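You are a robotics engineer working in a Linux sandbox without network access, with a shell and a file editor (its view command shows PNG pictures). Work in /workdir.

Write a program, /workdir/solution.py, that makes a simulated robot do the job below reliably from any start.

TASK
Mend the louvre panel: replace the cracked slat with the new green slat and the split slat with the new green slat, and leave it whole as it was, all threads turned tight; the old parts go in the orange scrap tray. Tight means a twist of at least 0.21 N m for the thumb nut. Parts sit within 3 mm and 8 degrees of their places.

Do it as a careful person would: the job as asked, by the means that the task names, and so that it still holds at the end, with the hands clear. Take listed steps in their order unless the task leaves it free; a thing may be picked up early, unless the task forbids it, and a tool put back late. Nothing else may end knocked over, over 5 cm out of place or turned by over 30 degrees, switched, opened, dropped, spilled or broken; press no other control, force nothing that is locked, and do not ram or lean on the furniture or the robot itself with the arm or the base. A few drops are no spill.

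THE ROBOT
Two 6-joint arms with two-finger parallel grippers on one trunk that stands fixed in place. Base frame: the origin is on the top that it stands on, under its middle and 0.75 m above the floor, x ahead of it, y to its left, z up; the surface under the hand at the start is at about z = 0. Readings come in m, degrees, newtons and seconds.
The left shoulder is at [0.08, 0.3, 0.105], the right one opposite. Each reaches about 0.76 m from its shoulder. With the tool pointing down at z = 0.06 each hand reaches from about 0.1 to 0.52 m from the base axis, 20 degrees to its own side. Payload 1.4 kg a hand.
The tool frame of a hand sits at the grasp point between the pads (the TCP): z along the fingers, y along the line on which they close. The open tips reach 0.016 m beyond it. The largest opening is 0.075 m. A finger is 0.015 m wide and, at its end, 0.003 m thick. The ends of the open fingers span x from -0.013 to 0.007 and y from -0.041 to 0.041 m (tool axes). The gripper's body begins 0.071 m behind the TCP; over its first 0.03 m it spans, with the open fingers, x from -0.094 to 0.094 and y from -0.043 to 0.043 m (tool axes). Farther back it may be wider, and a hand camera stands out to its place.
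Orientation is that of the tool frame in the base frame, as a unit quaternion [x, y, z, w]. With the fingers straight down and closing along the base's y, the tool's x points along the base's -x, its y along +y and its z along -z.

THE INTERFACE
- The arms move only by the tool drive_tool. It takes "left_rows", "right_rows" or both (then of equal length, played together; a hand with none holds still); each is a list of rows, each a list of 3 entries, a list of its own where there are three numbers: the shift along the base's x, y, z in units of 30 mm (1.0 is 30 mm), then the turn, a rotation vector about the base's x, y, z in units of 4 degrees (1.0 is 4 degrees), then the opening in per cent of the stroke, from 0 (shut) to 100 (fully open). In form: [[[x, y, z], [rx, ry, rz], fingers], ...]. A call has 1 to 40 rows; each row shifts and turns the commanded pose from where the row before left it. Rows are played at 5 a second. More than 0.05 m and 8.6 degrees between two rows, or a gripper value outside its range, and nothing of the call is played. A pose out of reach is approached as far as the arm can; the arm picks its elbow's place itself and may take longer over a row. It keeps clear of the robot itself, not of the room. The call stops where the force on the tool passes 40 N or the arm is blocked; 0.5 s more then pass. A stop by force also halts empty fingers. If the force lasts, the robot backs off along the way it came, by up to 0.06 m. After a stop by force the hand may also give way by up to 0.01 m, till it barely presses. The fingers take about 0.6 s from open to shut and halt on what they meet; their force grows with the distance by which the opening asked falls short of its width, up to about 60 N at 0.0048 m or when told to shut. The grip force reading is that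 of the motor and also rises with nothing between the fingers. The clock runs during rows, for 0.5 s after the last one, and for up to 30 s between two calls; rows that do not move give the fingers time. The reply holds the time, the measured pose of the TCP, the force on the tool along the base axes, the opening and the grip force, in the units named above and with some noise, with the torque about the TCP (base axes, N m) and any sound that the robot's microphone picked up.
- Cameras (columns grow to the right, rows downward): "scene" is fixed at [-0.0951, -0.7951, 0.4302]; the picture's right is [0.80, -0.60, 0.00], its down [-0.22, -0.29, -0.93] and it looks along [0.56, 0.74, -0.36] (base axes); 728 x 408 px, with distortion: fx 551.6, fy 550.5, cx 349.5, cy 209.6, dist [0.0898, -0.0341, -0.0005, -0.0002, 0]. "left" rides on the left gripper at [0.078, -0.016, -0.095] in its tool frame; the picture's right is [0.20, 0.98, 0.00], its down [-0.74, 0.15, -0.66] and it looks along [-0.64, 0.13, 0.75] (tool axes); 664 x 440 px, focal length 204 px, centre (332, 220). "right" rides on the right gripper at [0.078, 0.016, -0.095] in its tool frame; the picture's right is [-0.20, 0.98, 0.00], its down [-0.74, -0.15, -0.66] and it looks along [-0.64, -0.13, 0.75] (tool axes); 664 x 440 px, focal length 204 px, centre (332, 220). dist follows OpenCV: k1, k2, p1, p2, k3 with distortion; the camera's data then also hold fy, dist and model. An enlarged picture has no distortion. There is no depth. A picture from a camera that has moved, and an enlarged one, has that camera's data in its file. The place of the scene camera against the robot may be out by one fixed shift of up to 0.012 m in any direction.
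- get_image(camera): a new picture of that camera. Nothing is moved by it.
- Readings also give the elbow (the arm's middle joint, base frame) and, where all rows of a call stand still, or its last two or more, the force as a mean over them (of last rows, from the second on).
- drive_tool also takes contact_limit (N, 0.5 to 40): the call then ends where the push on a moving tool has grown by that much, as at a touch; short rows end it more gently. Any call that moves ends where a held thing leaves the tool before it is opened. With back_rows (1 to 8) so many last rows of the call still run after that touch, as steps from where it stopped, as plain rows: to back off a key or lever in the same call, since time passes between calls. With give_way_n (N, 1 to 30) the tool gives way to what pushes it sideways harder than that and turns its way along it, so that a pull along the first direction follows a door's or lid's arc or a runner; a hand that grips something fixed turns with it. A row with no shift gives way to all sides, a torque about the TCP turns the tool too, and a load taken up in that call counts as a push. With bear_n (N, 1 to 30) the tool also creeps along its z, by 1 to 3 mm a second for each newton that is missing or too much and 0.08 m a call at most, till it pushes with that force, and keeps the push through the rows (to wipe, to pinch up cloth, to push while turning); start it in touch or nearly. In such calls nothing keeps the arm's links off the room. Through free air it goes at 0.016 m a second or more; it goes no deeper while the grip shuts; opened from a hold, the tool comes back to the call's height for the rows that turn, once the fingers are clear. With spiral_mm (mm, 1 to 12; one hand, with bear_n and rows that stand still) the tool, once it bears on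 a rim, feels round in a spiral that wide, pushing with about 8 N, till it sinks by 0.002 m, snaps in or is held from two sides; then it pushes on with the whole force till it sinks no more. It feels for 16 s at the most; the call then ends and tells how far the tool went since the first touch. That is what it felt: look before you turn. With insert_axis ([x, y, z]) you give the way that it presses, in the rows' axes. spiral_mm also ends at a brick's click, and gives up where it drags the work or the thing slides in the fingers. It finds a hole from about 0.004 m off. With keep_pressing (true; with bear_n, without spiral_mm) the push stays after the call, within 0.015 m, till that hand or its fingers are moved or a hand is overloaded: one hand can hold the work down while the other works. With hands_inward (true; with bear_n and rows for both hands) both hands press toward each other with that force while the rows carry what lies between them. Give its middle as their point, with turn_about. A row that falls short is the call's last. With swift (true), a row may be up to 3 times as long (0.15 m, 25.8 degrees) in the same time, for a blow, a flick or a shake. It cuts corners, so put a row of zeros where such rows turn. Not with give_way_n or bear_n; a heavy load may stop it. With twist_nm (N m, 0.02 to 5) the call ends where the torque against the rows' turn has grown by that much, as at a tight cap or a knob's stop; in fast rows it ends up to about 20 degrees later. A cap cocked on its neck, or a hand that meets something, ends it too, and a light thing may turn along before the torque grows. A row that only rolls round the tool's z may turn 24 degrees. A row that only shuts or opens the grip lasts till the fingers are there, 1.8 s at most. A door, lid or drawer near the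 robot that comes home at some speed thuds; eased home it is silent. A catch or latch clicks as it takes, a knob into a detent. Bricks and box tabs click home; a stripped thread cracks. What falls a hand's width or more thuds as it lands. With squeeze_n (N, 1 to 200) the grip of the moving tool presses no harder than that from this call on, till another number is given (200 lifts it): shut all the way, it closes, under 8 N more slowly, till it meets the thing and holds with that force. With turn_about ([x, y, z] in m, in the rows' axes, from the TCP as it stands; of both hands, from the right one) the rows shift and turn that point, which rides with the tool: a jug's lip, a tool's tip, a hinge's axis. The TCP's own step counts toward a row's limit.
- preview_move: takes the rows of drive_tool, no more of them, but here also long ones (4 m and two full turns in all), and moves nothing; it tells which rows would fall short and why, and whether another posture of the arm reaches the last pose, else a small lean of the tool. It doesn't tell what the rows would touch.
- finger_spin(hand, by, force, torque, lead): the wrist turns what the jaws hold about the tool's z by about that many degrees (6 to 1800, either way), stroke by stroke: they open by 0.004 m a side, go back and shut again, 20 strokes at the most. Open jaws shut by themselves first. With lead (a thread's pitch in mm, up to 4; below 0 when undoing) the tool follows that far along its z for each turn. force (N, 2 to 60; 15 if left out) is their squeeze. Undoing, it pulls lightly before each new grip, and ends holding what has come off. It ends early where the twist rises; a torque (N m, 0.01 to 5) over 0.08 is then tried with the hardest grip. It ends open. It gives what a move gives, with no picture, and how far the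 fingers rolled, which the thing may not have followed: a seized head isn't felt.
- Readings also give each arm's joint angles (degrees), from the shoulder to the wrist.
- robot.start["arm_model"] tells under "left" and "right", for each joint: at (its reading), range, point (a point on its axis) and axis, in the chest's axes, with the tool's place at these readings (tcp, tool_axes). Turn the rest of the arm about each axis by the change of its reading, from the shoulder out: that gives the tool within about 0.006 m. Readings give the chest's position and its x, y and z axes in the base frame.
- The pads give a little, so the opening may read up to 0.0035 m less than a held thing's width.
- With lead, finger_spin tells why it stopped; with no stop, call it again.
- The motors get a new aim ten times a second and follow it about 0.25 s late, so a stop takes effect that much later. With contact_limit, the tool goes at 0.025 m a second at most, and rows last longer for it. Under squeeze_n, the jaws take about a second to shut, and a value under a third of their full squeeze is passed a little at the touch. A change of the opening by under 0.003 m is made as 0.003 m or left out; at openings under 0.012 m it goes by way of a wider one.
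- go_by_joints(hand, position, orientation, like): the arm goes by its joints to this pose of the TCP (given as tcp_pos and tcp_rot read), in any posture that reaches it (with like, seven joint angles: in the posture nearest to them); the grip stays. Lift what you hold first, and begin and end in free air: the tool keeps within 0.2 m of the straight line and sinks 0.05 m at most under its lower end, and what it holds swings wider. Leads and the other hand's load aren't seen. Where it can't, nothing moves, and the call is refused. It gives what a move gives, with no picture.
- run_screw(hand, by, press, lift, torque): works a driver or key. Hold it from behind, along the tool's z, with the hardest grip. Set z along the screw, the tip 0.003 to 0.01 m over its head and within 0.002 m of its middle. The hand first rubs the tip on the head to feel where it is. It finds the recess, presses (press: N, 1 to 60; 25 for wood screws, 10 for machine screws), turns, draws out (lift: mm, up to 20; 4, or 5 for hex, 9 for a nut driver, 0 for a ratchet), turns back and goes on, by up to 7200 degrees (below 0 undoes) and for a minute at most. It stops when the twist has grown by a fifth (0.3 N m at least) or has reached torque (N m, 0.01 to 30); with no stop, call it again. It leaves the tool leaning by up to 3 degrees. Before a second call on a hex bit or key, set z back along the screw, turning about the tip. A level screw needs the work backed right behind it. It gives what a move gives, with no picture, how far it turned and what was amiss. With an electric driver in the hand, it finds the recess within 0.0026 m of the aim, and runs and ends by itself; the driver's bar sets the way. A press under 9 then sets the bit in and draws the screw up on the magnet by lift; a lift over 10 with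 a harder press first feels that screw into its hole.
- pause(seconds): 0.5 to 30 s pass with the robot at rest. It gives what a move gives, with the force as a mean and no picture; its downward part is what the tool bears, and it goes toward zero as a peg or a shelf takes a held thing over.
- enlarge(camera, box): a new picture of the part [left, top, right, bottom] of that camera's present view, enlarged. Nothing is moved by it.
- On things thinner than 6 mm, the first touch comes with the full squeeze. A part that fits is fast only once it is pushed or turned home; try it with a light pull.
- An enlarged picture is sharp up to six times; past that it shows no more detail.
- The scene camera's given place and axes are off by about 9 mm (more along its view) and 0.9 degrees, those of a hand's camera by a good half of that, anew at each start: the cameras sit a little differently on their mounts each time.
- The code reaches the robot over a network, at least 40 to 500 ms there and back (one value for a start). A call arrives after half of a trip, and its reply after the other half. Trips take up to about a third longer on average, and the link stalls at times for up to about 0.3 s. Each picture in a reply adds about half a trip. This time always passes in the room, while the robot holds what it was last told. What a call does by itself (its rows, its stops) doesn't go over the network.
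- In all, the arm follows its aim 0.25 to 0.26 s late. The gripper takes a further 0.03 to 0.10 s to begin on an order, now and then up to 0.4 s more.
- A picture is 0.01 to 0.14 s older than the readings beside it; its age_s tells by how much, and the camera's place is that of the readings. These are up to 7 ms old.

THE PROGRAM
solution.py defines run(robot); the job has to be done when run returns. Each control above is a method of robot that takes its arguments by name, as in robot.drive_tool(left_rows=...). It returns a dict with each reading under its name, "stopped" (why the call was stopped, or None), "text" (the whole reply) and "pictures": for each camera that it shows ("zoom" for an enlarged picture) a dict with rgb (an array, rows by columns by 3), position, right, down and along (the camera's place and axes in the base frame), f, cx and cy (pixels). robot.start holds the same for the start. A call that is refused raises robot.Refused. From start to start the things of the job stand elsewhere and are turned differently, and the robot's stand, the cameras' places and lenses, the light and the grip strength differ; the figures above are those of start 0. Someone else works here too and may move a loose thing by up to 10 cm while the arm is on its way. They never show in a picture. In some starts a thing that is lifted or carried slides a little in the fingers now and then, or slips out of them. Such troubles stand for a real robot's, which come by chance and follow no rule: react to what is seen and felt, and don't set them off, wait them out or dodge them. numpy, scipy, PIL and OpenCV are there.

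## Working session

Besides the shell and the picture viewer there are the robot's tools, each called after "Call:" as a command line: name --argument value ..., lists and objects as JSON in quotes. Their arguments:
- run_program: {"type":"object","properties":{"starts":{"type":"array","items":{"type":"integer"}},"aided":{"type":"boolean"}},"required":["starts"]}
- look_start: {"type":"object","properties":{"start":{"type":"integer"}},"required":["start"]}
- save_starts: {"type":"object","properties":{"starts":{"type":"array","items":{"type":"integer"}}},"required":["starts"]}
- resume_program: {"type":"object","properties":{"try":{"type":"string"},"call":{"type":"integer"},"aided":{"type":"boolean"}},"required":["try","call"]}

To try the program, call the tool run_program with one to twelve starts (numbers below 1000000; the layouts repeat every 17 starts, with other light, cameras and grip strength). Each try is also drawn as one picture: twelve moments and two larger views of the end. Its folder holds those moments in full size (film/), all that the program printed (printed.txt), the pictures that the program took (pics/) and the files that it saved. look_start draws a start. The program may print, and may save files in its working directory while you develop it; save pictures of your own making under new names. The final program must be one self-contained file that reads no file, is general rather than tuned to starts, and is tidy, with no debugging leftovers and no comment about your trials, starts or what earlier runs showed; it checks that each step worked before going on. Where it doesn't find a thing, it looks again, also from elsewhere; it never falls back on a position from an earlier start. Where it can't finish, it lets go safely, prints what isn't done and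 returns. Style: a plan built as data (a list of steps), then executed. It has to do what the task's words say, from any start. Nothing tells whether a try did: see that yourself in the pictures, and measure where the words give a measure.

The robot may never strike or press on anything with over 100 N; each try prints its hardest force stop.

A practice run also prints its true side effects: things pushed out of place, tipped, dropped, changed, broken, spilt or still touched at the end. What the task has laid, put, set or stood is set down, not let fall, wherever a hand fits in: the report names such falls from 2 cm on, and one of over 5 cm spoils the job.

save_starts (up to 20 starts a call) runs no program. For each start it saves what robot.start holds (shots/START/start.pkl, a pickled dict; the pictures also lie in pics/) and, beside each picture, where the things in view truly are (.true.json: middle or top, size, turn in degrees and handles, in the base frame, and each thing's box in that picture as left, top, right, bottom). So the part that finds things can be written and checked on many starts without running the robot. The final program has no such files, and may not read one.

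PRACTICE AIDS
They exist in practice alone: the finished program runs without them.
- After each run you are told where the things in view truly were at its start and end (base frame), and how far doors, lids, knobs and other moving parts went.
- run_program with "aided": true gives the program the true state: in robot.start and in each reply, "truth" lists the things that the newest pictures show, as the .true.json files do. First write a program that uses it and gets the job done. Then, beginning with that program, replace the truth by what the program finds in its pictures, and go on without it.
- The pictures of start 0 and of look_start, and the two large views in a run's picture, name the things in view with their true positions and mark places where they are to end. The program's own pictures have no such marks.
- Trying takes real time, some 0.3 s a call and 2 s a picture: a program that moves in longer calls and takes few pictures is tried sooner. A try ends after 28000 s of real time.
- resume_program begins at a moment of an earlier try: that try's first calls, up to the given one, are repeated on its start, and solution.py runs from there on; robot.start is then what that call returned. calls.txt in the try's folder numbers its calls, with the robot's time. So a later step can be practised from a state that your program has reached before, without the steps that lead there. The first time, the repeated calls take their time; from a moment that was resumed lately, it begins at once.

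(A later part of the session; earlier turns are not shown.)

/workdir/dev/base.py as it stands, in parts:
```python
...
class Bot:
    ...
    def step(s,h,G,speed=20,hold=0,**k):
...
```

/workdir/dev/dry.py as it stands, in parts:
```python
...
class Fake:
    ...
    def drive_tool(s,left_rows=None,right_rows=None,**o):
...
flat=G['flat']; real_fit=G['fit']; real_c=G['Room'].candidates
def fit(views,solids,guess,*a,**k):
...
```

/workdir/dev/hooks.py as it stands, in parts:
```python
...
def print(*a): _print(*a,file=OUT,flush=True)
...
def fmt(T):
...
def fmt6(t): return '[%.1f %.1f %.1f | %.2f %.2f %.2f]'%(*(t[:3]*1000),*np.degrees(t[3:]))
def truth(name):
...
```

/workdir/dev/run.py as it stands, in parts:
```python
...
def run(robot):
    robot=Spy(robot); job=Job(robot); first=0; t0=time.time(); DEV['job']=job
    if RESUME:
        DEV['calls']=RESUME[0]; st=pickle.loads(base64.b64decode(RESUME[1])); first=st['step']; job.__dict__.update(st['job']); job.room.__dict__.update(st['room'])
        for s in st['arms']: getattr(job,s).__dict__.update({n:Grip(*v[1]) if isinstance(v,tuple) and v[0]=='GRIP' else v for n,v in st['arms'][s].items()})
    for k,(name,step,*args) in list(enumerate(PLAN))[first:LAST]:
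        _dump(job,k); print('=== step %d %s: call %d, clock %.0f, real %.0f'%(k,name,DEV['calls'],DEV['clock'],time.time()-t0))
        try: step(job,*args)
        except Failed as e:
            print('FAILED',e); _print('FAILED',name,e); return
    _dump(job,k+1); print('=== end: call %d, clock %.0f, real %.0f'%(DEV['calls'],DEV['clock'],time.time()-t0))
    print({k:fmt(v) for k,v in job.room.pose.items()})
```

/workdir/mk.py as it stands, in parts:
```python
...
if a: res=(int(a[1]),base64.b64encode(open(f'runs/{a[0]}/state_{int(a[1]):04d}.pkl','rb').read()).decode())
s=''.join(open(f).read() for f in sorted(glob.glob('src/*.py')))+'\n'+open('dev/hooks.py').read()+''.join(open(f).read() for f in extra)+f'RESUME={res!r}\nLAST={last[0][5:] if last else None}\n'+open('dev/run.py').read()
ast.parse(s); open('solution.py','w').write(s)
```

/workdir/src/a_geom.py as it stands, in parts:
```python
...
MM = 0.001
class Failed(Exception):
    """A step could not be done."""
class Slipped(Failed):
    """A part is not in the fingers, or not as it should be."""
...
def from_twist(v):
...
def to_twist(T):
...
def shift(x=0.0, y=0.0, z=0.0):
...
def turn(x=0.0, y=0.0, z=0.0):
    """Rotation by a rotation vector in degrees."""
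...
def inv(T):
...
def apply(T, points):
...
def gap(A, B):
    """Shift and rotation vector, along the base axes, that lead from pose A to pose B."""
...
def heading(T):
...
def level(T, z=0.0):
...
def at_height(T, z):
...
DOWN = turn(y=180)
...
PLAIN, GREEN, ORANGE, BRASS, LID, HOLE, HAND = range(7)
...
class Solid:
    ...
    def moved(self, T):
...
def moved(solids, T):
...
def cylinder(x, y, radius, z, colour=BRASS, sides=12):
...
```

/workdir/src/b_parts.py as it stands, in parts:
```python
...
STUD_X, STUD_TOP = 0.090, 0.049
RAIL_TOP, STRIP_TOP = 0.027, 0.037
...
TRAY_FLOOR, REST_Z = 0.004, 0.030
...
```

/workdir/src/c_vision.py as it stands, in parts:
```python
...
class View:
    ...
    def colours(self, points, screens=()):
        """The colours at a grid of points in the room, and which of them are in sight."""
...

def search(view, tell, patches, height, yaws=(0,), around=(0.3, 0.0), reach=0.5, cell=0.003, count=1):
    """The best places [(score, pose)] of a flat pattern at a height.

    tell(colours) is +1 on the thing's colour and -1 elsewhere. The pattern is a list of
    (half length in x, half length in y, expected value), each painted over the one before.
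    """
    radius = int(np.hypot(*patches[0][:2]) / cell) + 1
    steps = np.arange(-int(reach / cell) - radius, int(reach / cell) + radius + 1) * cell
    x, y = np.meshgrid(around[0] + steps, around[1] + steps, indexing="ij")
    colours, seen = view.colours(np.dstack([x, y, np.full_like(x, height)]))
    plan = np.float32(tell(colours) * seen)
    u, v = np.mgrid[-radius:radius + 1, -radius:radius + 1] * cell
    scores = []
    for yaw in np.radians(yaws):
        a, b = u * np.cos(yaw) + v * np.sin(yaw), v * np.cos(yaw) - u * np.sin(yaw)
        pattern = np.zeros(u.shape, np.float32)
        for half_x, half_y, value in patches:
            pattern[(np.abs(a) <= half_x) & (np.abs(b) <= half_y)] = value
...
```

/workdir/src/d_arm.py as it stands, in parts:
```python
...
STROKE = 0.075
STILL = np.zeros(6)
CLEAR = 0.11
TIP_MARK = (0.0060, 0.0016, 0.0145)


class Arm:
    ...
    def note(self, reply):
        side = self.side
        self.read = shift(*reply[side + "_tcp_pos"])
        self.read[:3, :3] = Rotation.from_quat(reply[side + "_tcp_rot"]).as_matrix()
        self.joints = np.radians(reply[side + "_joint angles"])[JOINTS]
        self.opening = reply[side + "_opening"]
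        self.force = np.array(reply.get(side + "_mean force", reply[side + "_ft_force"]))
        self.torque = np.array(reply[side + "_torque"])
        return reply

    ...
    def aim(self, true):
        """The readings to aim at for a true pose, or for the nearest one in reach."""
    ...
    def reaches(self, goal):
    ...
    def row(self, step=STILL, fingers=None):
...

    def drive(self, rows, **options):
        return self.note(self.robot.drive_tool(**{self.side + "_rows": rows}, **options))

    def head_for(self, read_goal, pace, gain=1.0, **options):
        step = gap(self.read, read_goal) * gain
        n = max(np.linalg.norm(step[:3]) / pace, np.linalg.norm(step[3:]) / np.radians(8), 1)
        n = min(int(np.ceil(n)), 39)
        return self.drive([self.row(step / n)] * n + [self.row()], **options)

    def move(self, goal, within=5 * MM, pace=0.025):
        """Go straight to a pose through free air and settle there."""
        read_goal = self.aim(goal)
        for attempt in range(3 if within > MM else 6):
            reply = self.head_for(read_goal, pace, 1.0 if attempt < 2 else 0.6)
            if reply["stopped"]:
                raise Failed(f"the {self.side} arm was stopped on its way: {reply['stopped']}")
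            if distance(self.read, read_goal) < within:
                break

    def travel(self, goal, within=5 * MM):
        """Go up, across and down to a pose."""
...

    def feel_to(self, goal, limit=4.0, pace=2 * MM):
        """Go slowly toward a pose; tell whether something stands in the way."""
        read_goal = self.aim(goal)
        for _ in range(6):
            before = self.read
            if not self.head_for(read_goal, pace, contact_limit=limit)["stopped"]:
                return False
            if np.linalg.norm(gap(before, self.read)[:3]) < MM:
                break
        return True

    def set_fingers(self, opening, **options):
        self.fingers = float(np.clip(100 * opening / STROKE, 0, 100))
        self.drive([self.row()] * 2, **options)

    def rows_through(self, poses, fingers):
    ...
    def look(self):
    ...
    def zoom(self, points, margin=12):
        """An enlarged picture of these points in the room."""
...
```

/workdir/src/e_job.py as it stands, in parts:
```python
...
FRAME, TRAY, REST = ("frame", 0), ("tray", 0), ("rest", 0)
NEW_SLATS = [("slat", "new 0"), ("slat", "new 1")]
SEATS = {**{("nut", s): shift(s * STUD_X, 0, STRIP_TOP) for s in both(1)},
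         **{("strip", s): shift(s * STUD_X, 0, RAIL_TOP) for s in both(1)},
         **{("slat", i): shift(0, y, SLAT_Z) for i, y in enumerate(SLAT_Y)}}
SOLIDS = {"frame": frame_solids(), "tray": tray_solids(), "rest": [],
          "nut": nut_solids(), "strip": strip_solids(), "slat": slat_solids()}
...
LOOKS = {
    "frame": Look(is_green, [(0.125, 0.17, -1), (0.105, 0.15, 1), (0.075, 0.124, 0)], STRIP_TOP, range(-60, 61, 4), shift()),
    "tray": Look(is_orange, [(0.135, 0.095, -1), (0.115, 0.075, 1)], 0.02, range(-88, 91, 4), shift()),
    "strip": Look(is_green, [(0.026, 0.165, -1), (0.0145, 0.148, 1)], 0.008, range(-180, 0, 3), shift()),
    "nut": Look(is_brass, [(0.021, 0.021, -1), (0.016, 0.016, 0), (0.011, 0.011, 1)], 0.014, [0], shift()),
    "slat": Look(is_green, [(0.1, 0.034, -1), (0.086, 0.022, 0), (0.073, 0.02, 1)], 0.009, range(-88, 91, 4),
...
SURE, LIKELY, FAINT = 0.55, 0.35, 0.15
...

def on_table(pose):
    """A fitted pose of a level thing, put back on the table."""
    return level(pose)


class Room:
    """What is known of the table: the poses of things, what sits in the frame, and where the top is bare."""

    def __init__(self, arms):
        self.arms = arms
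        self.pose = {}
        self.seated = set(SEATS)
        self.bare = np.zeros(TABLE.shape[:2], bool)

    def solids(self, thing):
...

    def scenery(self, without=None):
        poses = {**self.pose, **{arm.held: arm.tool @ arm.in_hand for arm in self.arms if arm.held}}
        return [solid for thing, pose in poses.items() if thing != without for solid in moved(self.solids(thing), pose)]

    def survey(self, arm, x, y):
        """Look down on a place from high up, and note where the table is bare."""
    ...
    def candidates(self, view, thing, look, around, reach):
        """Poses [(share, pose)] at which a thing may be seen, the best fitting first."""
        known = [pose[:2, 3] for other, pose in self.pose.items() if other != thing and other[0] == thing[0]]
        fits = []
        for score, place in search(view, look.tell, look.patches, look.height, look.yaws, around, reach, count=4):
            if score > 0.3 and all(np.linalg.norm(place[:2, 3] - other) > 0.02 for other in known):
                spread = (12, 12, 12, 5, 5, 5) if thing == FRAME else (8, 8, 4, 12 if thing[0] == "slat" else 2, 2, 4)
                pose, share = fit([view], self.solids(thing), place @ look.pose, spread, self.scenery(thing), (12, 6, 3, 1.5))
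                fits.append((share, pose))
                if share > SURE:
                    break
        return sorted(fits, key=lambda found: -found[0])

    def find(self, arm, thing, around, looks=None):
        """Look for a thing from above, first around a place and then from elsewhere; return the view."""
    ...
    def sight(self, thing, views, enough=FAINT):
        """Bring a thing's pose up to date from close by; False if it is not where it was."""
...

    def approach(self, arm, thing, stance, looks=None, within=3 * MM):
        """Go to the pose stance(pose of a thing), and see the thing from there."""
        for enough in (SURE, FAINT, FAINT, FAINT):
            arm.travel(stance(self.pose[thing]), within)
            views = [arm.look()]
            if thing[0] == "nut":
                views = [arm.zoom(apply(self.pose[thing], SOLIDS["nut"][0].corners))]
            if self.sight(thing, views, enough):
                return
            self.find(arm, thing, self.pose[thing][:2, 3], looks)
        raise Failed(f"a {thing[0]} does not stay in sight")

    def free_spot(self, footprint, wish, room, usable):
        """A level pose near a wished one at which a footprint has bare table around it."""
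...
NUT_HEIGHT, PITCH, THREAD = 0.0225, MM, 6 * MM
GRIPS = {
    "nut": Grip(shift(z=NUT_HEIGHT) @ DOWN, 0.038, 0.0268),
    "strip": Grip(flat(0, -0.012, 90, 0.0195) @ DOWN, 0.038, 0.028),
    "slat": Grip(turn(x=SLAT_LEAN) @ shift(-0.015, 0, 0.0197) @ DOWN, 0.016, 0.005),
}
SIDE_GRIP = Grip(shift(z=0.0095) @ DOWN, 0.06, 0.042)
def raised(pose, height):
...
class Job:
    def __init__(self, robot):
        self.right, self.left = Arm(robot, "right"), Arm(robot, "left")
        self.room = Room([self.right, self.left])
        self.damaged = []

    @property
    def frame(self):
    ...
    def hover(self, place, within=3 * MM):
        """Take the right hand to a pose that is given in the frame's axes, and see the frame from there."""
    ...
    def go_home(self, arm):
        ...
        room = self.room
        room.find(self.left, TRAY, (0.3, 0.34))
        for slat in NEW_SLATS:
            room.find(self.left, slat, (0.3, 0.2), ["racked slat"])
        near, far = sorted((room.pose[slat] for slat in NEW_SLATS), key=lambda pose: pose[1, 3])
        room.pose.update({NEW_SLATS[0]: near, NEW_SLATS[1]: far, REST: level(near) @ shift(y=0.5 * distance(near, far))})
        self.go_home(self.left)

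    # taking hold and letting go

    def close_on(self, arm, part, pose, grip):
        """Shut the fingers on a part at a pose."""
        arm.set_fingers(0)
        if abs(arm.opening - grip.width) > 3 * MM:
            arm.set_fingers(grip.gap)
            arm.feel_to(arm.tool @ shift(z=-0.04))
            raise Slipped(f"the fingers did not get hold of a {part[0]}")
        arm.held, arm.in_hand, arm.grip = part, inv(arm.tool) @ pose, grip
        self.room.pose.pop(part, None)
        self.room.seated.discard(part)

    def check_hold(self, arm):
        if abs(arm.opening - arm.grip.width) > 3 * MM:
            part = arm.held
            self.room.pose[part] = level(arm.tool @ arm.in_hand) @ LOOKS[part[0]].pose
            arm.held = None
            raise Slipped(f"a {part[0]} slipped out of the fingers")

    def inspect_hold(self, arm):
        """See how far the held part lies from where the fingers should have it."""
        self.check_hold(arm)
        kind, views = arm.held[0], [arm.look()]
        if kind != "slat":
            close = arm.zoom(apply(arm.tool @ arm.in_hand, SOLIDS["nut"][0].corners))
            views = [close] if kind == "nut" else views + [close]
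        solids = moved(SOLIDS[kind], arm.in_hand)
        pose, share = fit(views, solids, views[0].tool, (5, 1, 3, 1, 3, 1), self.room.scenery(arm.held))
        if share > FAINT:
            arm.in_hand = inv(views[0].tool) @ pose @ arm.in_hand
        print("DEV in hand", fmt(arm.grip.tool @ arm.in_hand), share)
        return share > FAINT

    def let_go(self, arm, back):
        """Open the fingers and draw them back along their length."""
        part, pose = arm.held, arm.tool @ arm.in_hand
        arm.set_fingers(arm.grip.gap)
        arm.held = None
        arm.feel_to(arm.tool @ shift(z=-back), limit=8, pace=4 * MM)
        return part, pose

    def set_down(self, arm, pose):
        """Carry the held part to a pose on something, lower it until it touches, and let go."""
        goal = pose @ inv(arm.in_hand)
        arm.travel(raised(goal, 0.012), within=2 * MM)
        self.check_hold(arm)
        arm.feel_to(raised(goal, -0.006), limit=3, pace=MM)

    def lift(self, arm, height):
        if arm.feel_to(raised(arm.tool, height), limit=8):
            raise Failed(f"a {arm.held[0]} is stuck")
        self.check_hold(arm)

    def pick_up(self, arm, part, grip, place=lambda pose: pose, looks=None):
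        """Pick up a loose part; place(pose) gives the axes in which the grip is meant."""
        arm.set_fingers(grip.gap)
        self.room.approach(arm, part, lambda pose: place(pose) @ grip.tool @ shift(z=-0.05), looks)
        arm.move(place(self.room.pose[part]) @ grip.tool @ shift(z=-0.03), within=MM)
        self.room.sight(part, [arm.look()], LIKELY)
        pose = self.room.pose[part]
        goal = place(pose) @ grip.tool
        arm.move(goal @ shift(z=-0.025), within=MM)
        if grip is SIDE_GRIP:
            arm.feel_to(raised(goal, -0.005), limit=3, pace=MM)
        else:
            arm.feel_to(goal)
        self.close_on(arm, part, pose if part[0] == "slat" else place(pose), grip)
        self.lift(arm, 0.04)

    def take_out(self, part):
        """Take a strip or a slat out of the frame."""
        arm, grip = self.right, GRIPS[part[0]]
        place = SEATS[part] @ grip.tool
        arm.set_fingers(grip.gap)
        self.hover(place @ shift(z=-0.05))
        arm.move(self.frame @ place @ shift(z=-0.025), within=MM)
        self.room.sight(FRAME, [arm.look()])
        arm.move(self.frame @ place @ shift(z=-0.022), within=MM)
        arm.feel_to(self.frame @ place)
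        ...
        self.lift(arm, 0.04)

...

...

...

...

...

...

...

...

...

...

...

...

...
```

View /workdir/tmp/a.png

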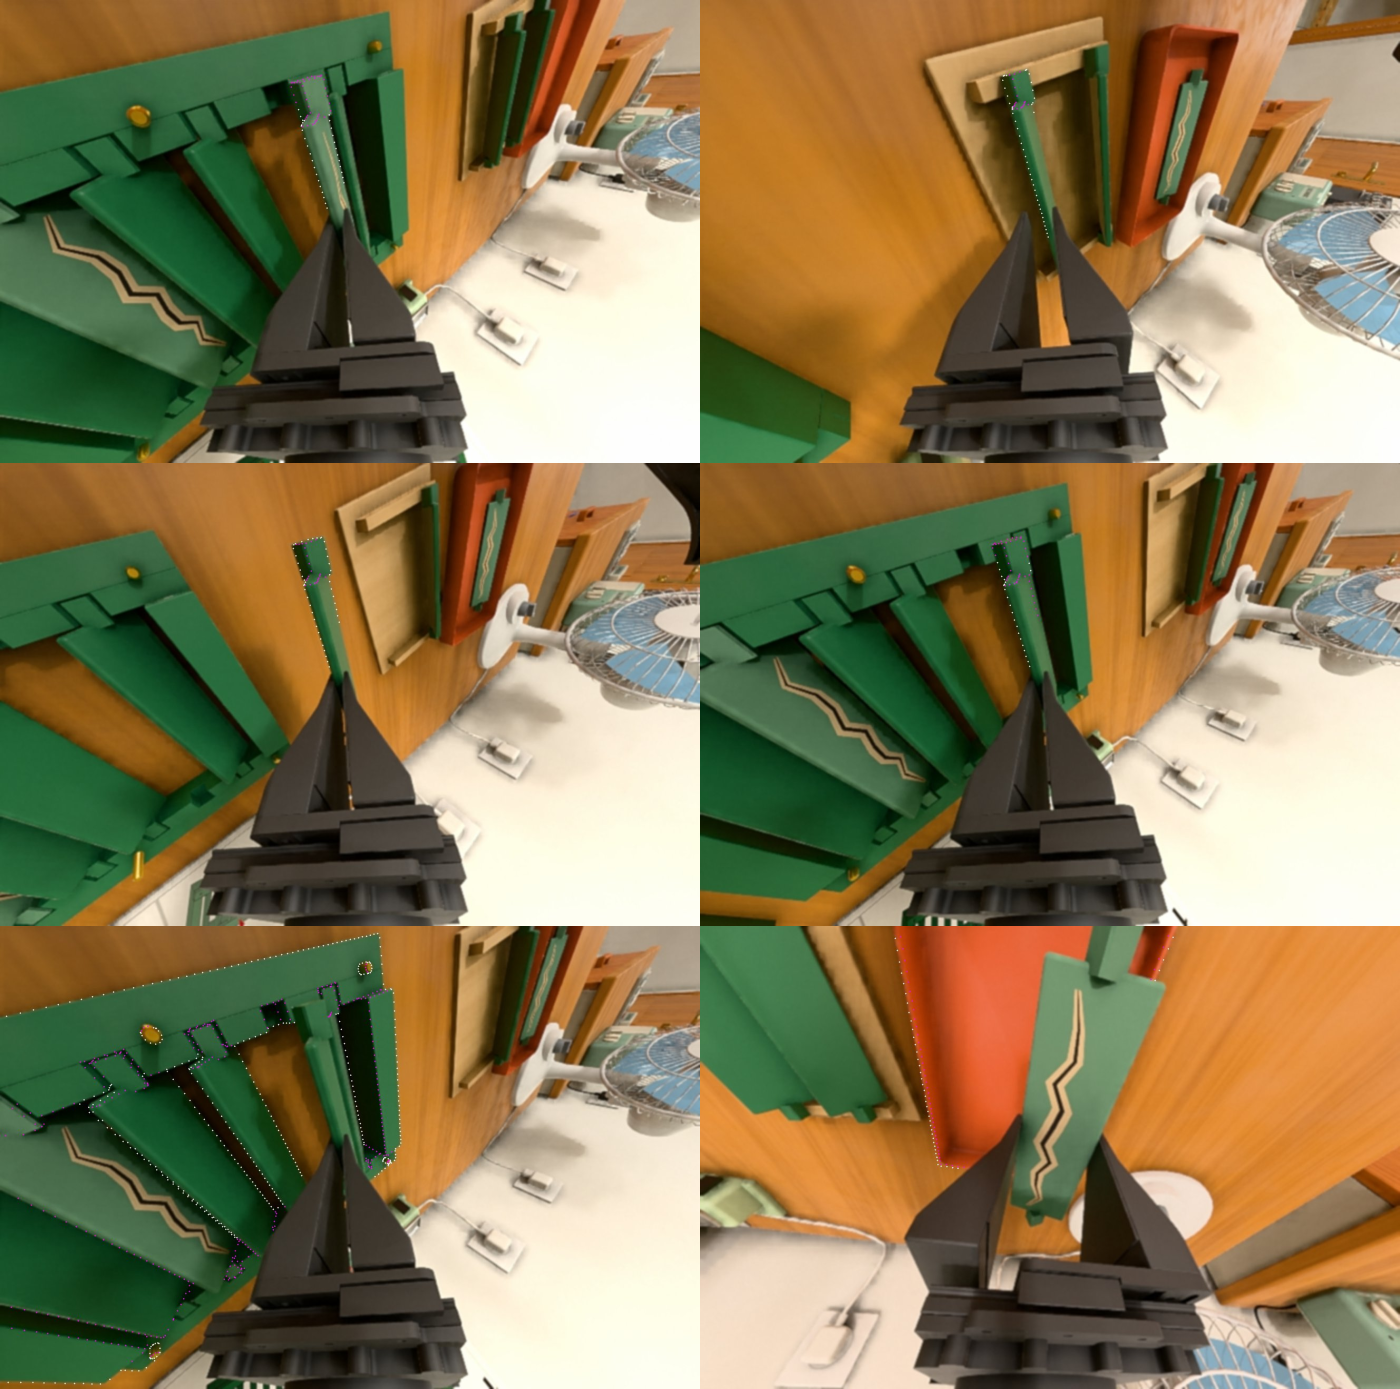

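```bash
cd /workdir; cat > dev/t11.py <<'E'
import re,glob,numpy as np
np.set_printoptions(precision=2,suppress=True,linewidth=170)
for f in sorted(glob.glob('runs/01[02]*/log.txt')):
    for side in('right','left'):
        F=[];T=[]
        for l in open(f):
            m=re.match(r'#(\d+) t=\S+ (\w+) n=(\d+) (\{.*\}) pos \[(.*?)\] F (\[.*?\]) T (\[.*?\])',l)
            if m and m[2]==side and m[4]=='{}': F.append(eval(m[6]));T.append(eval(m[7]))
        if F:
            F=np.array(F);T=np.array(T);print(f,side,len(F),'sd',F.std(0),'p99',np.percentile(abs(F),99,axis=0),'max',abs(F).max(0),'Tsd',T.std(0))
E
python3 dev/t11.py; sed -n '/^#333 /,/^#368 /p' runs/012_start2/log.txt | cut -c1-150; sed -n 333,338p runs/012_start2/calls.txt | cut -c1-400
```

```text
runs/010_start0/log.txt right 131 sd [1.08 0.77 0.63] p99 [3.17 2.18 1.64] max [3.2 2.4 1.7] Tsd [0.03 0.02 0.02]
runs/010_start1/log.txt right 109 sd [1.11 0.75 0.62] p99 [3.5  1.98 1.89] max [4.  2.5 2.1] Tsd [0.02 0.02 0.02]
runs/010_start10/log.txt right 132 sd [0.86 0.67 0.62] p99 [3.01 1.77 1.54] max [3.7 2.2 2.1] Tsd [0.02 0.02 0.02]
runs/012_start13/log.txt right 133 sd [0.74 0.68 0.71] p99 [2.37 1.9  1.77] max [2.4 3.  2. ] Tsd [0.02 0.02 0.02]
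runs/012_start13/log.txt left 30 sd [1.08 0.92 0.73] p99 [3.17 2.71 1.68] max [3.2 3.  1.8] Tsd [0.02 0.02 0.03]
runs/012_start2/log.txt right 211 sd [0.91 0.57 0.66] p99 [2.7  1.4  1.69] max [3.  1.6 2. ] Tsd [0.02 0.02 0.02]
runs/012_start2/log.txt left 40 sd [0.96 0.69 0.54] p99 [2.93 1.66 1.18] max [3.2 1.7 1.3] Tsd [0.02 0.02 0.02]
runs/012_start7/log.txt right 211 sd [0.84 0.8  0.68] p99 [2.88 2.7  1.96] max [3.1 3.4 2.3] Tsd [0.02 0.02 0.02]
runs/012_start7/log.txt left 65 sd [0.95 0.82 0.73] p99 [2.64 2.22 1.9 ] max [2.9 2.8 2.6] Tsd [0.02 0.02 0.02]
runs/012_start9/log.txt right 139 sd [1.15 0.75 0.67] p99 [4.61 1.96 1.66] max [4.8 3.  1.8] Tsd [0.02 0.02 0.02]
runs/012_start9/log.txt left 15 sd [0.76 0.94 0.91] p99 [1.84 2.03 1.39] max [1.9 2.1 1.4] Tsd [0.03 0.02 0.02]
#333 t=587.7 right n=2 {} pos [ 327.7 -134.7   89.1] F [0.6, -0.4, 0.1] T [-0.03, 0.04, -0.05] open 4.9 grip 58 
#334 t=588.8 right n=2 {} pos [ 327.8 -135.2   88.2] F [0.2, 1.0, -0.8] T [-0.02, -0.04, 0.02] open 4.9 grip 58 
#335 t=589.8 right n=2 {} pos [ 327.7 -134.9   88.3] F [-0.1, 0.4, -0.5] T [0.01, -0.02, 0.02] open 4.9 grip 58 
#337 t=591.2 right n=2 {} pos [ 326.8 -135.    86.1] F [2.4, 0.4, 0.7] T [0.01, 0.02, 0.04] open 4.9 grip 58 
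#338 t=592.2 right n=2 {} pos [ 325.6 -135.1   86.1] F [-0.8, -0.2, -0.7] T [-0.01, -0.01, 0.01] open 4.9 grip 58 
#339 t=593.2 right n=2 {} pos [ 326.2 -134.7   87.3] F [-0.5, 0.6, -0.8] T [-0.01, -0.02, 0.01] open 4.9 grip 58 
#340 t=594.2 right n=2 {} pos [ 326.1 -134.5   87. ] F [-0.6, -0.8, 0.6] T [0.04, 0.01, 0.0] open 4.9 grip 58 
#341 t=595.2 right n=2 {} pos [ 328.8 -134.9   87.6] F [0.2, 0.7, -0.5] T [-0.03, 0.0, -0.01] open 4.9 grip 58 
#342 t=596.2 right n=2 {} pos [ 328.3 -135.1   87.2] F [0.1, -1.2, -1.2] T [0.0, 0.02, -0.02] open 4.9 grip 58 
#343 t=600.6 right n=19 {'contact_limit': 4.0} pos [ 326.  -134.9   73. ] F [0.0, -0.5, 0.7] T [-0.02, 0.02, 0.03] open 4.9 grip 58 
#344 t=605.0 right n=19 {'contact_limit': 4.0} pos [ 327.2 -134.4   55.5] F [-0.6, -0.3, -0.3] T [-0.01, 0.02, 0.01] open 4.9 grip 58 
#345 t=607.8 right n=16 {'contact_limit': 4.0} pos [ 326.6 -133.6   50.9] F [1.2, 0.7, -0.6] T [0.0, -0.05, 0.1] open 4.9 grip 58 stopped in row 11 (r
#346 t=610.0 right n=12 {'contact_limit': 4.0} pos [ 326.3 -133.2   50.2] F [0.3, -0.5, -0.9] T [-0.01, -0.06, 0.14] open 4.9 grip 58 stopped in row 8
#347 t=615.4 right n=24 {'contact_limit': 8} pos [ 326.6 -134.    91.4] F [0.0, -0.4, -1.0] T [0.03, 0.0, -0.01] open 4.9 grip 58 
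#348 t=616.4 right n=2 {} pos [ 327.4 -134.9  101.2] F [-0.8, 0.3, -1.1] T [-0.03, 0.0, -0.01] open 4.9 grip 58 
#351 t=618.0 right n=2 {} pos [ 327.7 -135.3   92.3] F [0.2, -0.4, -0.1] T [-0.02, 0.05, 0.0] open 4.9 grip 58 
#352 t=619.0 right n=2 {} pos [ 326.5 -134.9   87.9] F [0.3, -0.3, 0.0] T [-0.04, 0.03, -0.02] open 4.9 grip 58 
#353 t=620.1 right n=2 {} pos [ 327.4 -135.1   86.7] F [0.6, -0.1, 0.4] T [-0.05, 0.03, 0.01] open 4.9 grip 58 
#354 t=621.1 right n=2 {} pos [ 327.4 -135.2   86.7] F [-1.5, -0.5, -2.0] T [-0.01, 0.0, 0.0] open 4.9 grip 58 
#355 t=622.1 right n=2 {} pos [ 327.1 -134.7   87.2] F [0.4, -0.4, -0.6] T [0.0, 0.04, 0.02] open 4.9 grip 58 
#356 t=623.1 right n=2 {} pos [ 327.3 -134.7   88.2] F [-0.3, -0.3, -0.7] T [-0.01, -0.01, 0.05] open 4.9 grip 58 
#358 t=624.5 right n=2 {} pos [ 327.  -134.9   87.1] F [-0.5, 0.5, -1.0] T [-0.04, 0.0, -0.03] open 4.9 grip 58 
#359 t=625.5 right n=2 {} pos [ 327.1 -134.1   86.8] F [-0.5, 0.7, 0.4] T [0.01, 0.02, 0.0] open 4.9 grip 58 
#360 t=626.5 right n=2 {} pos [ 327.2 -134.4   86.7] F [-0.1, 0.1, -0.2] T [0.0, 0.04, -0.04] open 4.9 grip 58 
#361 t=627.5 right n=2 {} pos [ 327.2 -134.4   86.7] F [0.2, 1.0, 0.7] T [-0.04, 0.02, 0.0] open 4.9 grip 58 
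#362 t=628.5 right n=2 {} pos [ 326.4 -134.8   87.3] F [0.0, -0.8, 0.2] T [0.02, 0.01, 0.03] open 4.9 grip 58 
#363 t=629.5 right n=2 {} pos [ 326.4 -134.8   87.3] F [0.6, 0.3, 0.3] T [0.02, -0.02, 0.03] open 4.9 grip 58 
#364 t=634.0 right n=19 {'contact_limit': 4.0} pos [ 326.8 -134.    70.2] F [0.4, -0.1, 0.2] T [-0.03, 0.01, 0.02] open 4.9 grip 58 
#365 t=637.1 right n=16 {'contact_limit': 4.0} pos [ 328.1 -133.    64.2] F [-0.6, -0.6, 0.2] T [-0.01, -0.05, 0.04] open 4.9 grip 58 stopped in row 1
#366 t=639.4 right n=10 {'contact_limit': 4.0} pos [ 327.3 -133.2   65.2] F [0.0, 0.4, 1.0] T [0.06, -0.03, 0.08] open 4.9 grip 58 stopped in row 8 (r
#367 t=641.2 right n=11 {'contact_limit': 4.0} pos [ 326.8 -133.6   65.2] F [0.4, 0.2, 0.0] T [0.03, -0.01, -0.02] open 4.9 grip 58 stopped in row 6 (
#368 t=645.0 right n=16 {'contact_limit': 8} pos [ 327.2 -134.3   93.2] F [-0.4, -0.4, -2.0] T [0.01, -0.02, 0.0] open 4.9 grip 58 
333 587.7 s drive_tool
334 588.8 s drive_tool
335 589.8 s drive_tool
336 589.9 s get_image
337 591.2 s drive_tool
338 592.2 s drive_tool
```

```bash
cd /workdir; python3 - <<'E'
p='src/d_arm.py'; s=open(p).read()
a=s.index('    def drive(self'); b=s.index('    def head_for(self')
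s=s[:a]+'''    def drive(self, rows, **options):
        reply = self.note(self.robot.drive_tool(**{self.side + "_rows": rows}, **options))
        if self.held and abs(self.opening - self.grip.width) > 3 * MM:
            raise Slipped(f"a {self.held[0]} slipped out of the fingers")
        return reply

'''+s[b:]
a=s.index('    def feel_to(self'); b=s.index('    def set_fingers(self')
s=s[:a]+'''    def pull(self, way, limit=9.0):
        """Shift the tool by a vector; tell whether something holds it back."""
        return bool(self.head_for(self.aim(shift(*way) @ self.tool), 4 * MM, contact_limit=limit)["stopped"])

    def creep(self, goal, way, step=2.5 * MM, steer=True):
        """Go in short steps along a direction up to a pose; stop and tell where something resists."""
        for _ in range(40):
            left = (goal - self.tool)[:3, 3] @ way
            if left < 0.5 * MM:
                break
            if steer:
                ahead = shift(*(-way * max(left - step, 0))) @ goal
            else:
                ahead = shift(*(way * min(left, step))) @ self.tool
            self.head_for(self.aim(ahead), 4 * MM)
            if -self.force @ way > 3 or np.linalg.norm(self.torque) > 0.13:
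                return True
        return False

    def ease(self, way):
        """Take back most of the push after a touch."""
        self.drive([self.row(np.r_[way * min(self.force @ way + 1, 0) / STIFFNESS, 0, 0, 0])])

    def wiggle(self, radius, yaw):
        """Feel round in widening circles, rocking about the upright."""
        a = np.linspace(0, 4 * np.pi, 21)
        reach = np.sin(np.pi * np.linspace(0, 1, 21) ** 1.5) ** 0.7
        path = np.c_[radius * np.cos(a), radius * np.sin(a), np.zeros((21, 3)), np.radians(yaw) * np.sin(1.5 * a)] * reach[:, None]
        self.drive([self.row(step) for step in np.diff(path, axis=0)] + [self.row()])

'''+s[b:]
s=s.replace("CLEAR = 0.11\n","CLEAR = 0.11\nSTIFFNESS = 2500\nUP = np.array([0.0, 0.0, 1.0])\n")
s=s.replace('''        self.force = np.array(reply.get(side + "_mean force", reply[side + "_ft_force"]))
        self.torque = np.array(reply[side + "_torque"])
''','''        self.force, self.torque = np.array(reply[side + "_ft_force"]), np.array(reply[side + "_torque"])
''')
s=s.replace("for attempt in range(3 if within > MM else 6):","for attempt in range(3 if within > MM else 5):")
open(p,'w').write(s)

p='src/c_vision.py'; s=open(p).read()
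a=s.index('def search(view'); b=s.index('    """The best places')
s=s[:a]+"def search(view, look, around, reach, screens, count=4, cell=0.003):\n"+s[b:]
s=s.replace('''    radius = int(np.hypot(*patches[0][:2]) / cell) + 1
''','''    tell, patches, height, yaws = look[:4]
    radius = int(np.hypot(*patches[0][:2]) / cell) + 1
''')
s=s.replace("view.colours(np.dstack([x, y, np.full_like(x, height)]))","view.colours(np.dstack([x, y, np.full_like(x, height)]), screens)")
open(p,'w').write(s)

p='src/e_job.py'; s=open(p).read()
a=s.index('def on_table(pose)'); b=s.index('class Room:')
s=s[:a]+s[b:]
s=s.replace('''    def scenery(self, without=None):
        poses = {**self.pose, **{arm.held: arm.tool @ arm.in_hand for arm in self.arms if arm.held}}
        return [solid for thing, pose in poses.items() if thing != without for solid in moved(self.solids(thing), pose)]
''','''    def loads(self, without=None):
        return [solid for arm in self.arms if arm.held not in (None, without)
                for solid in moved(SOLIDS[arm.held[0]], arm.tool @ arm.in_hand)]

    def scenery(self, without=None):
        return self.loads(without) + [solid for thing, pose in self.pose.items() if thing != without
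                                      for solid in moved(self.solids(thing), pose)]
''')
s=s.replace("search(view, look.tell, look.patches, look.height, look.yaws, around, reach, count=4)","search(view, look, around, reach, self.loads())")
s=s.replace("spread, self.scenery(thing), (12, 6, 3, 1.5))","spread, self.scenery(thing), (12, 8, 4, 3, 1.5))")
a=s.index('    # taking hold and letting go')
s=s[:a]+'''    # taking hold and letting go

    def close_on(self, arm, part, pose, grip, axes=None):
        """Shut the fingers on a part at a pose; the pads centre and square it."""
        off = to_twist(inv(arm.tool) @ (pose if axes is None else axes) @ grip.tool)
        arm.set_fingers(0)
        if abs(arm.opening - grip.width) > 3 * MM:
            arm.set_fingers(grip.gap)
            arm.pull(-0.04 * arm.tool[:3, 2])
            raise Slipped(f"the fingers did not get hold of a {part[0]}")
        arm.held, arm.grip = part, grip
        arm.in_hand = from_twist(off * [1, 0, 1, 0, 1, 0]) @ inv(grip.tool) @ (shift() if axes is None else inv(axes) @ pose)
        print("DEV gripped", fmt6(off), arm.opening)
        self.room.pose.pop(part, None)
        self.room.seated.discard(part)

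    def fit_hold(self, arm, spread):
        """Fit the held part to close pictures; the spread is in the tool's axes."""
        kind, plain = arm.held[0], arm.look()
        if kind == "slat":
            views = [arm.zoom(apply(arm.tool @ arm.in_hand, [(-0.095, 0, 0), (-0.02, 0, 0)]), margin=10)]
        else:
            views = [arm.zoom(apply(arm.tool @ arm.in_hand, SOLIDS["nut"][0].corners))] + [plain] * (kind == "strip")
        tool = views[0].tool
        pose, share = fit(views, moved(SOLIDS[kind], arm.in_hand), tool, spread, self.room.scenery(arm.held))
        print("DEV in hand", fmt(arm.in_hand @ arm.grip.tool), "->", fmt(inv(tool) @ pose @ arm.in_hand @ arm.grip.tool), "%.2f" % share)
        return inv(tool) @ pose, share

    def inspect_hold(self, arm, enough=FAINT):
        """See how the held part lies in the fingers."""
        spread = (5, 0.02, 4, 0.02, 2, 0.02) if arm.held[0] == "slat" else (5, 0.7, 3, 0.5, 2, 0.5)
        change, share = self.fit_hold(arm, spread)
        if share > enough:
            arm.in_hand = change @ arm.in_hand
        return share > enough

    def let_go(self, arm, back):
        """Open the fingers and draw them back along their length; return the part's pose."""
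        pose, arm.held = arm.tool @ arm.in_hand, None
        arm.set_fingers(arm.grip.gap)
        arm.pull(-back * arm.tool[:3, 2])
        return pose

    def set_down(self, arm, pose):
        """Carry the held part to a pose on something and lower it until it touches."""
        goal = pose @ inv(arm.in_hand)
        arm.travel(raised(goal, 0.012), within=3 * MM)
        touched = arm.creep(raised(goal, -0.008), -UP, step=3 * MM)
        print("DEV set down", touched, fmt6(gap(goal, arm.tool)), arm.force, arm.torque)
        arm.ease(-UP)

    def lift(self, arm, height):
        if arm.pull(height * UP):
            raise Failed(f"a {arm.held[0]} is stuck")

    def reach_in(self, arm, goal):
        """Go the last way to a grip along the fingers."""
        arm.move(goal @ shift(z=-0.025), within=2 * MM)
        if arm.creep(goal, goal[:3, 2], step=5 * MM):
            arm.ease(goal[:3, 2])

    def pick_up(self, arm, part, grip, axes=lambda pose: pose, looks=None):
        """Pick up a loose part; axes(pose) gives the axes in which the grip is meant."""
        room = self.room
        arm.set_fingers(grip.gap)
        room.approach(arm, part, lambda pose: axes(pose) @ grip.tool @ shift(z=-0.05), looks)
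        arm.move(axes(room.pose[part]) @ grip.tool @ shift(z=-0.03), within=2 * MM)
        room.sight(part, room.views_of(arm, part), LIKELY)
        pose = room.pose[part]
        goal = axes(pose) @ grip.tool
        if grip is SIDE_GRIP:
            self.reach_in(arm, raised(goal, 0.003))
            arm.creep(raised(goal, -0.006), -UP, step=1.5 * MM)
            arm.ease(-UP)
        else:
            self.reach_in(arm, goal)
        self.close_on(arm, part, axes(pose) if part[0] == "nut" else pose, grip, axes(pose))
        self.lift(arm, 0.04)

    def take_out(self, part):
        """Take a strip or a slat out of the frame."""
        arm, grip = self.right, GRIPS[part[0]]
        place = SEATS[part] @ grip.tool
        arm.set_fingers(grip.gap)
        self.hover(place @ shift(z=-0.05))
        arm.move(self.frame @ place @ shift(z=-0.028), within=2 * MM)
        self.room.sight(FRAME, [arm.look()])
        self.reach_in(arm, self.frame @ place)
        self.close_on(arm, part, self.frame @ SEATS[part], grip)
        self.lift(arm, 0.04)

    def seat(self, part, lead_in, rests_at, slack, bias):
        """Lower the held part from lead_in above its seat until it rests, feeling round where it catches."""
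        arm = self.right

        def tool(height):
            return raised(SEATS[part], height) @ bias @ inv(arm.in_hand)

        def height():
            print("DEV seat", fmt(inv(self.frame @ SEATS[part]) @ arm.tool @ arm.in_hand), arm.force, arm.torque)
            return (inv(self.frame @ SEATS[part]) @ arm.tool @ arm.in_hand)[2, 3]

        for _ in range(4):
            self.hover(tool(lead_in + 0.02))
            self.inspect_hold(arm, SURE)
            arm.move(self.frame @ tool(lead_in + 0.012), within=2 * MM)
            self.room.sight(FRAME, [arm.look()])
            arm.creep(self.frame @ tool(lead_in), -UP, step=4 * MM)
            height()
            bottom = self.frame @ tool(rests_at - 0.006)
            arm.creep(bottom, -UP)
            for radius in (1.5, 2.5, 3.5, 3.5):
                if height() < rests_at + 1.5 * MM:
                    break
                arm.wiggle(radius * MM, 0.3 * radius)
                if arm.force[2] < 4:
                    arm.creep(bottom, -UP, steer=False)
            if height() < rests_at + slack:
                arm.ease(-UP)
                self.let_go(arm, 0.03)
                self.room.seated.add(part)
                return
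            self.lift(arm, lead_in + 0.01 - height())
        raise Failed(f"a {part[0]} does not go into its seat")

    def spot_for(self, footprint, wish, room, grip):
        """A bare place near a wished one where the right hand can lay a part."""
        def usable(spot):
            return self.right.reaches(spot @ grip) and self.right.reaches(raised(spot @ grip, 0.07))

        for dy in (0, -0.08, 0.08):
            self.room.survey(self.right, wish[0, 3] - 0.05, wish[1, 3] + dy)
            spot = self.room.free_spot(footprint, wish, room, usable)
            print("DEV spot", None if spot is None else fmt(spot))
            if spot is not None:
                return spot
        raise Failed("there is no free place on the table")

    def lay_aside(self, spot):
        part = self.right.held
        self.set_down(self.right, spot)
        self.room.pose[part] = level(self.let_go(self.right, 0.035)) @ LOOKS[part[0]].pose

    def recover(self, arm):
        """Find out where a part has got to that slipped out of the fingers."""
        room, part, pose = self.room, arm.held, arm.tool @ arm.in_hand
        print("DEV SLIP", part, fmt(pose), "in frame", fmt(inv(self.frame) @ pose))
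        arm.held = None
        arm.set_fingers(STROKE)
        arm.look()
        print("DEV", truth(part[0]))
        arm.travel(at_height(arm.tool, 0.13), within=0.02)
        arm.look()
        view = room.survey(arm, *pose[:2, 3])
        print("DEV", truth(part[0]))
        if part in SEATS and np.linalg.norm(gap(pose, self.frame @ SEATS[part])[:2]) < 0.01:
            room.seated.add(part)
            return
        room.find(arm, part, pose[:2, 3])

    # nuts

    def over_stud(self, side, height, yaw):
        return self.frame @ SEATS["nut", side] @ flat(0, 0, yaw, NUT_HEIGHT + height) @ DOWN

    def follow_frame(self, side):
        """The frame creeps while a nut is turned."""
        screen = cylinder(side * STUD_X, 0, 0.016, (STRIP_TOP, 0.06), HAND).moved(self.frame)
        pose, share = fit([self.right.look()], self.room.solids(FRAME), level(self.frame), (5, 5, 3, 1, 1, 3), [screen])
        if share > FAINT:
            self.room.pose[FRAME] = pose

    def stroke(self, side, height, yaws, rise):
        """Grip the nut, turn it between two yaws, let go and turn back."""
        arm, (first, last) = self.right, yaws
        arm.move(self.over_stud(side, height, first), within=1.2 * MM, pace=5 * MM)
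        path = [self.over_stud(side, height + rise * u, first + (last - first) * u) for u in np.linspace(0, 1, 11)]
        back = [self.over_stud(side, height + rise, yaw) for yaw in np.linspace(last, first, 9)]
        reply = arm.drive([arm.row(fingers=0), *arm.rows_through(path, 0), arm.row(fingers=0), arm.row(),
                           *arm.rows_through(back, arm.fingers), arm.row()], swift=True)
        if reply["stopped"]:
            raise Failed("the hand was stopped while it turned a nut: " + reply["stopped"])

    def take_off_nut(self, side):
        arm, nut, grip = self.right, ("nut", side), GRIPS["nut"]
        if nut not in self.room.seated:
            return
        spot = self.spot_for((0.02, 0.02), flat(0.16, 0.02 + 0.03 * side, 50), 0.03, grip.tool)
        arm.set_fingers(grip.gap)
        self.hover(SEATS[nut] @ flat(0, 0, -45, 0.048) @ DOWN)
        rise = 0.0
        for count in range(1, 25):
            self.stroke(side, rise, (-45, 135), PITCH / 2)
            rise = min(rise + PITCH / 2, THREAD)
            if count % 3 == 1:
                self.follow_frame(side)
            if count > 2 * THREAD / PITCH:
                arm.move(self.over_stud(side, rise, -45), within=MM)
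                self.close_on(arm, nut, self.over_stud(side, rise, -45) @ inv(grip.tool), grip)
                if not arm.pull(0.014 * UP, limit=5):
                    self.fit_hold(arm, (5, 0.7, 3, 0.5, 2, 0.5))
                    return self.lay_aside(spot)
                arm.held = None
                self.room.seated.add(nut)
                arm.set_fingers(grip.gap)
        raise Failed("a nut does not come off")

    def put_on_nut(self, side):
        arm, nut = self.right, ("nut", side)

        def facing(pose):
            return flat(pose[0, 3], pose[1, 3], 50, pose[2, 3])

        self.pick_up(arm, nut, GRIPS["nut"], facing)
        self.inspect_hold(arm)
        self.seat(nut, STUD_TOP - STRIP_TOP + 2 * MM, THREAD, 2.5 * MM, turn(z=90))

    def run_down_nut(self, side):
        arm = self.right
        self.hover(SEATS["nut", side] @ flat(0, 0, 135, 0.055) @ DOWN)
        height = THREAD
        for count in range(10):
            press = 0.7 * MM if count < 3 else 0
            self.stroke(side, height + press, (135, -45), -PITCH / 2 - 2 * press)
            height -= PITCH / 2
            if count % 3 == 0:
                self.follow_frame(side)
                print("DEV", truth("nut"))
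        for count in range(10):
            arm.move(self.over_stud(side, height, 135), within=1.2 * MM, pace=5 * MM)
            arm.set_fingers(0)
            path = [self.over_stud(side, height - PITCH / 2 * u, 135 - 180 * u) for u in np.linspace(0, 1, 25)]
            reply = arm.drive(arm.rows_through(path, 0), twist_nm=0.1)
            arm.look()
            print("DEV", truth("nut"), heading(inv(self.frame) @ arm.tool @ inv(DOWN)), arm.torque)
            if reply["stopped"]:
                for _ in range(12):
                    here = heading(inv(self.frame) @ arm.tool @ inv(DOWN))
                    arm.drive(arm.rows_through([self.over_stud(side, height, here), self.over_stud(side, height, here - 3)], 0) + [arm.row()] * 3)
                    arm.look()
                    print("DEV tighten", heading(inv(self.frame) @ arm.tool @ inv(DOWN)), arm.force, arm.torque, truth("frame"), truth("nut"))
                    if abs(arm.torque[2]) > 0.3:
                        break
                arm.set_fingers(GRIPS["nut"].gap)
                arm.pull(0.03 * UP)
                return
            arm.set_fingers(GRIPS["nut"].gap)
            height = max(height - PITCH / 2, 0)
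            arm.drive(arm.rows_through([self.over_stud(side, height, yaw) for yaw in np.linspace(-45, 135, 9)], arm.fingers), swift=True)
        raise Failed("a nut does not get tight")

    # strips

    def take_off_strip(self, side):
        strip = ("strip", side)
        if strip not in self.room.seated:
            return
        spot = self.spot_for((0.0145, 0.148), flat(0.32, -0.42 + 0.035 * side, -90), 0.02, GRIPS["strip"].tool)
        self.take_out(strip)
        self.right.travel(flat(0.3, -0.27, 45, CLEAR) @ DOWN, within=0.02)
        self.fit_hold(self.right, (5, 0.7, 3, 0.5, 2, 0.5))
        self.lay_aside(spot)

    def put_on_strip(self, side):
        strip = ("strip", side)
        if strip in self.room.seated:
            return
        self.pick_up(self.right, strip, GRIPS["strip"], lambda pose: level(pose, pose[2, 3]))
        self.inspect_hold(self.right)
        self.right.travel(flat(0.3, -0.27, 45, CLEAR) @ DOWN, within=0.02)
        self.seat(strip, STUD_TOP - RAIL_TOP + 2 * MM, 0, 2.5 * MM, shift(side * 0.4 * MM))

    # slats

    def show_slat(self):
        """Hold a slat beside the frame, where it stands out against the table."""
        self.right.travel(level(self.frame) @ shift(-0.03, 0.19, 0.095) @ inv(self.right.in_hand), within=0.02)

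    def take_out_slat(self, k):
        arm, slat, grip = self.right, self.damaged[k], GRIPS["slat"]
        if slat not in self.room.seated:
            return
        upright = shift(0, 0.008, 0.0185)
        spot = self.spot_for((0.09, 0.036), level(self.frame) @ shift(-0.02, 0.2), 0.03, upright @ grip.tool)
        self.take_out(slat)
        self.show_slat()
        change, share = self.fit_hold(arm, (3, 1, 0.02, 0.5, 0.02, 0.5))
        if share > LIKELY:
            self.pad_plane = from_twist(to_twist(change) * [0, 1, 0, 1, 0, 1])
        self.lay_aside(spot @ upright)
        self.room.pose[slat] = spot @ LOOKS["slat"].pose

    def scrap_slat(self, k):
        arm, room, slat = self.left, self.room, self.damaged[k]
        self.go_home(self.right)
        self.pick_up(arm, slat, SIDE_GRIP, lambda pose: level(pose, pose[2, 3]))
        place = shift(0, 0.03 - 0.06 * k, TRAY_FLOOR)
        room.approach(arm, TRAY, lambda tray: level(tray) @ place @ shift(-0.07, 0, 0.12) @ DOWN)
        goal = level(room.pose[TRAY]) @ place @ shift(z=0.0075) @ SIDE_GRIP.tool
        self.set_down(arm, goal @ arm.in_hand)
        arm.grip = SIDE_GRIP._replace(gap=0.049)
        room.pose["slat", f"old {k}"] = self.let_go(arm, 0.05)
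        self.go_home(arm)
        arm.look()

    def put_in_slat(self, k):
        arm, slat = self.right, self.damaged[k]
        self.pick_up(arm, NEW_SLATS[k], GRIPS["slat"], looks=["racked slat"])
        arm.in_hand = self.pad_plane @ arm.in_hand
        self.show_slat()
        self.inspect_hold(arm)
        self.seat_as = slat
        SEATS[NEW_SLATS[k]] = SEATS[slat]
        self.seat(NEW_SLATS[k], 0.028, 0, 6 * MM, shift())
        self.room.seated.remove(NEW_SLATS[k])
        self.room.seated.add(slat)
        self.room.sight(FRAME, [arm.look()])
'''
s=s.replace('''            views = [arm.look()]
            if thing[0] == "nut":
                views = [arm.zoom(apply(self.pose[thing], SOLIDS["nut"][0].corners))]
            if self.sight(thing, views, enough):''','''            if self.sight(thing, self.views_of(arm, thing), enough):''')
s=s.replace('''    def approach(self, arm''','''    def views_of(self, arm, thing):
        view = arm.look()
        return [arm.zoom(apply(self.pose[thing], SOLIDS["nut"][0].corners)) if thing[0] == "nut" else view]

    def approach(self, arm''')
s=s.replace("        self.damaged = []\n","        self.damaged = []\n        self.pad_plane = shift()\n")
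open(p,'w').write(s)

p='dev/run.py'; s=open(p).read()
s=s.replace('''        try: step(job,*args)
        except Failed as e:
            print('FAILED',e); _print('FAILED',name,e); return
''','''        try:
            for attempt in range(4):
                try: step(job,*args); break
                except Slipped as e:
                    print('SLIPPED',e); _print('SLIPPED',name,e)
                    for arm in(job.right,job.left):
                        if arm.held: job.recover(arm)
            else: raise Failed('too many slips')
        except Failed as e:
            print('FAILED',e); _print('FAILED',name,e); return
''')
open(p,'w').write(s)
p='dev/dry.py'; s=open(p).read()
open(p,'w').write(s)
E
python3 mk.py; time python3 dev/dry.py; grep -E 'FAIL|SLIP|=== end' tmp/dry/out.txt
```

```text
FAILED put on the near nut a nut does not go into its seat
dry run ended, clock 1066.900000000074
FAILED a nut does not go into its seat
real	0m14.438s
user	0m16.971s
sys	0m0.306s
```

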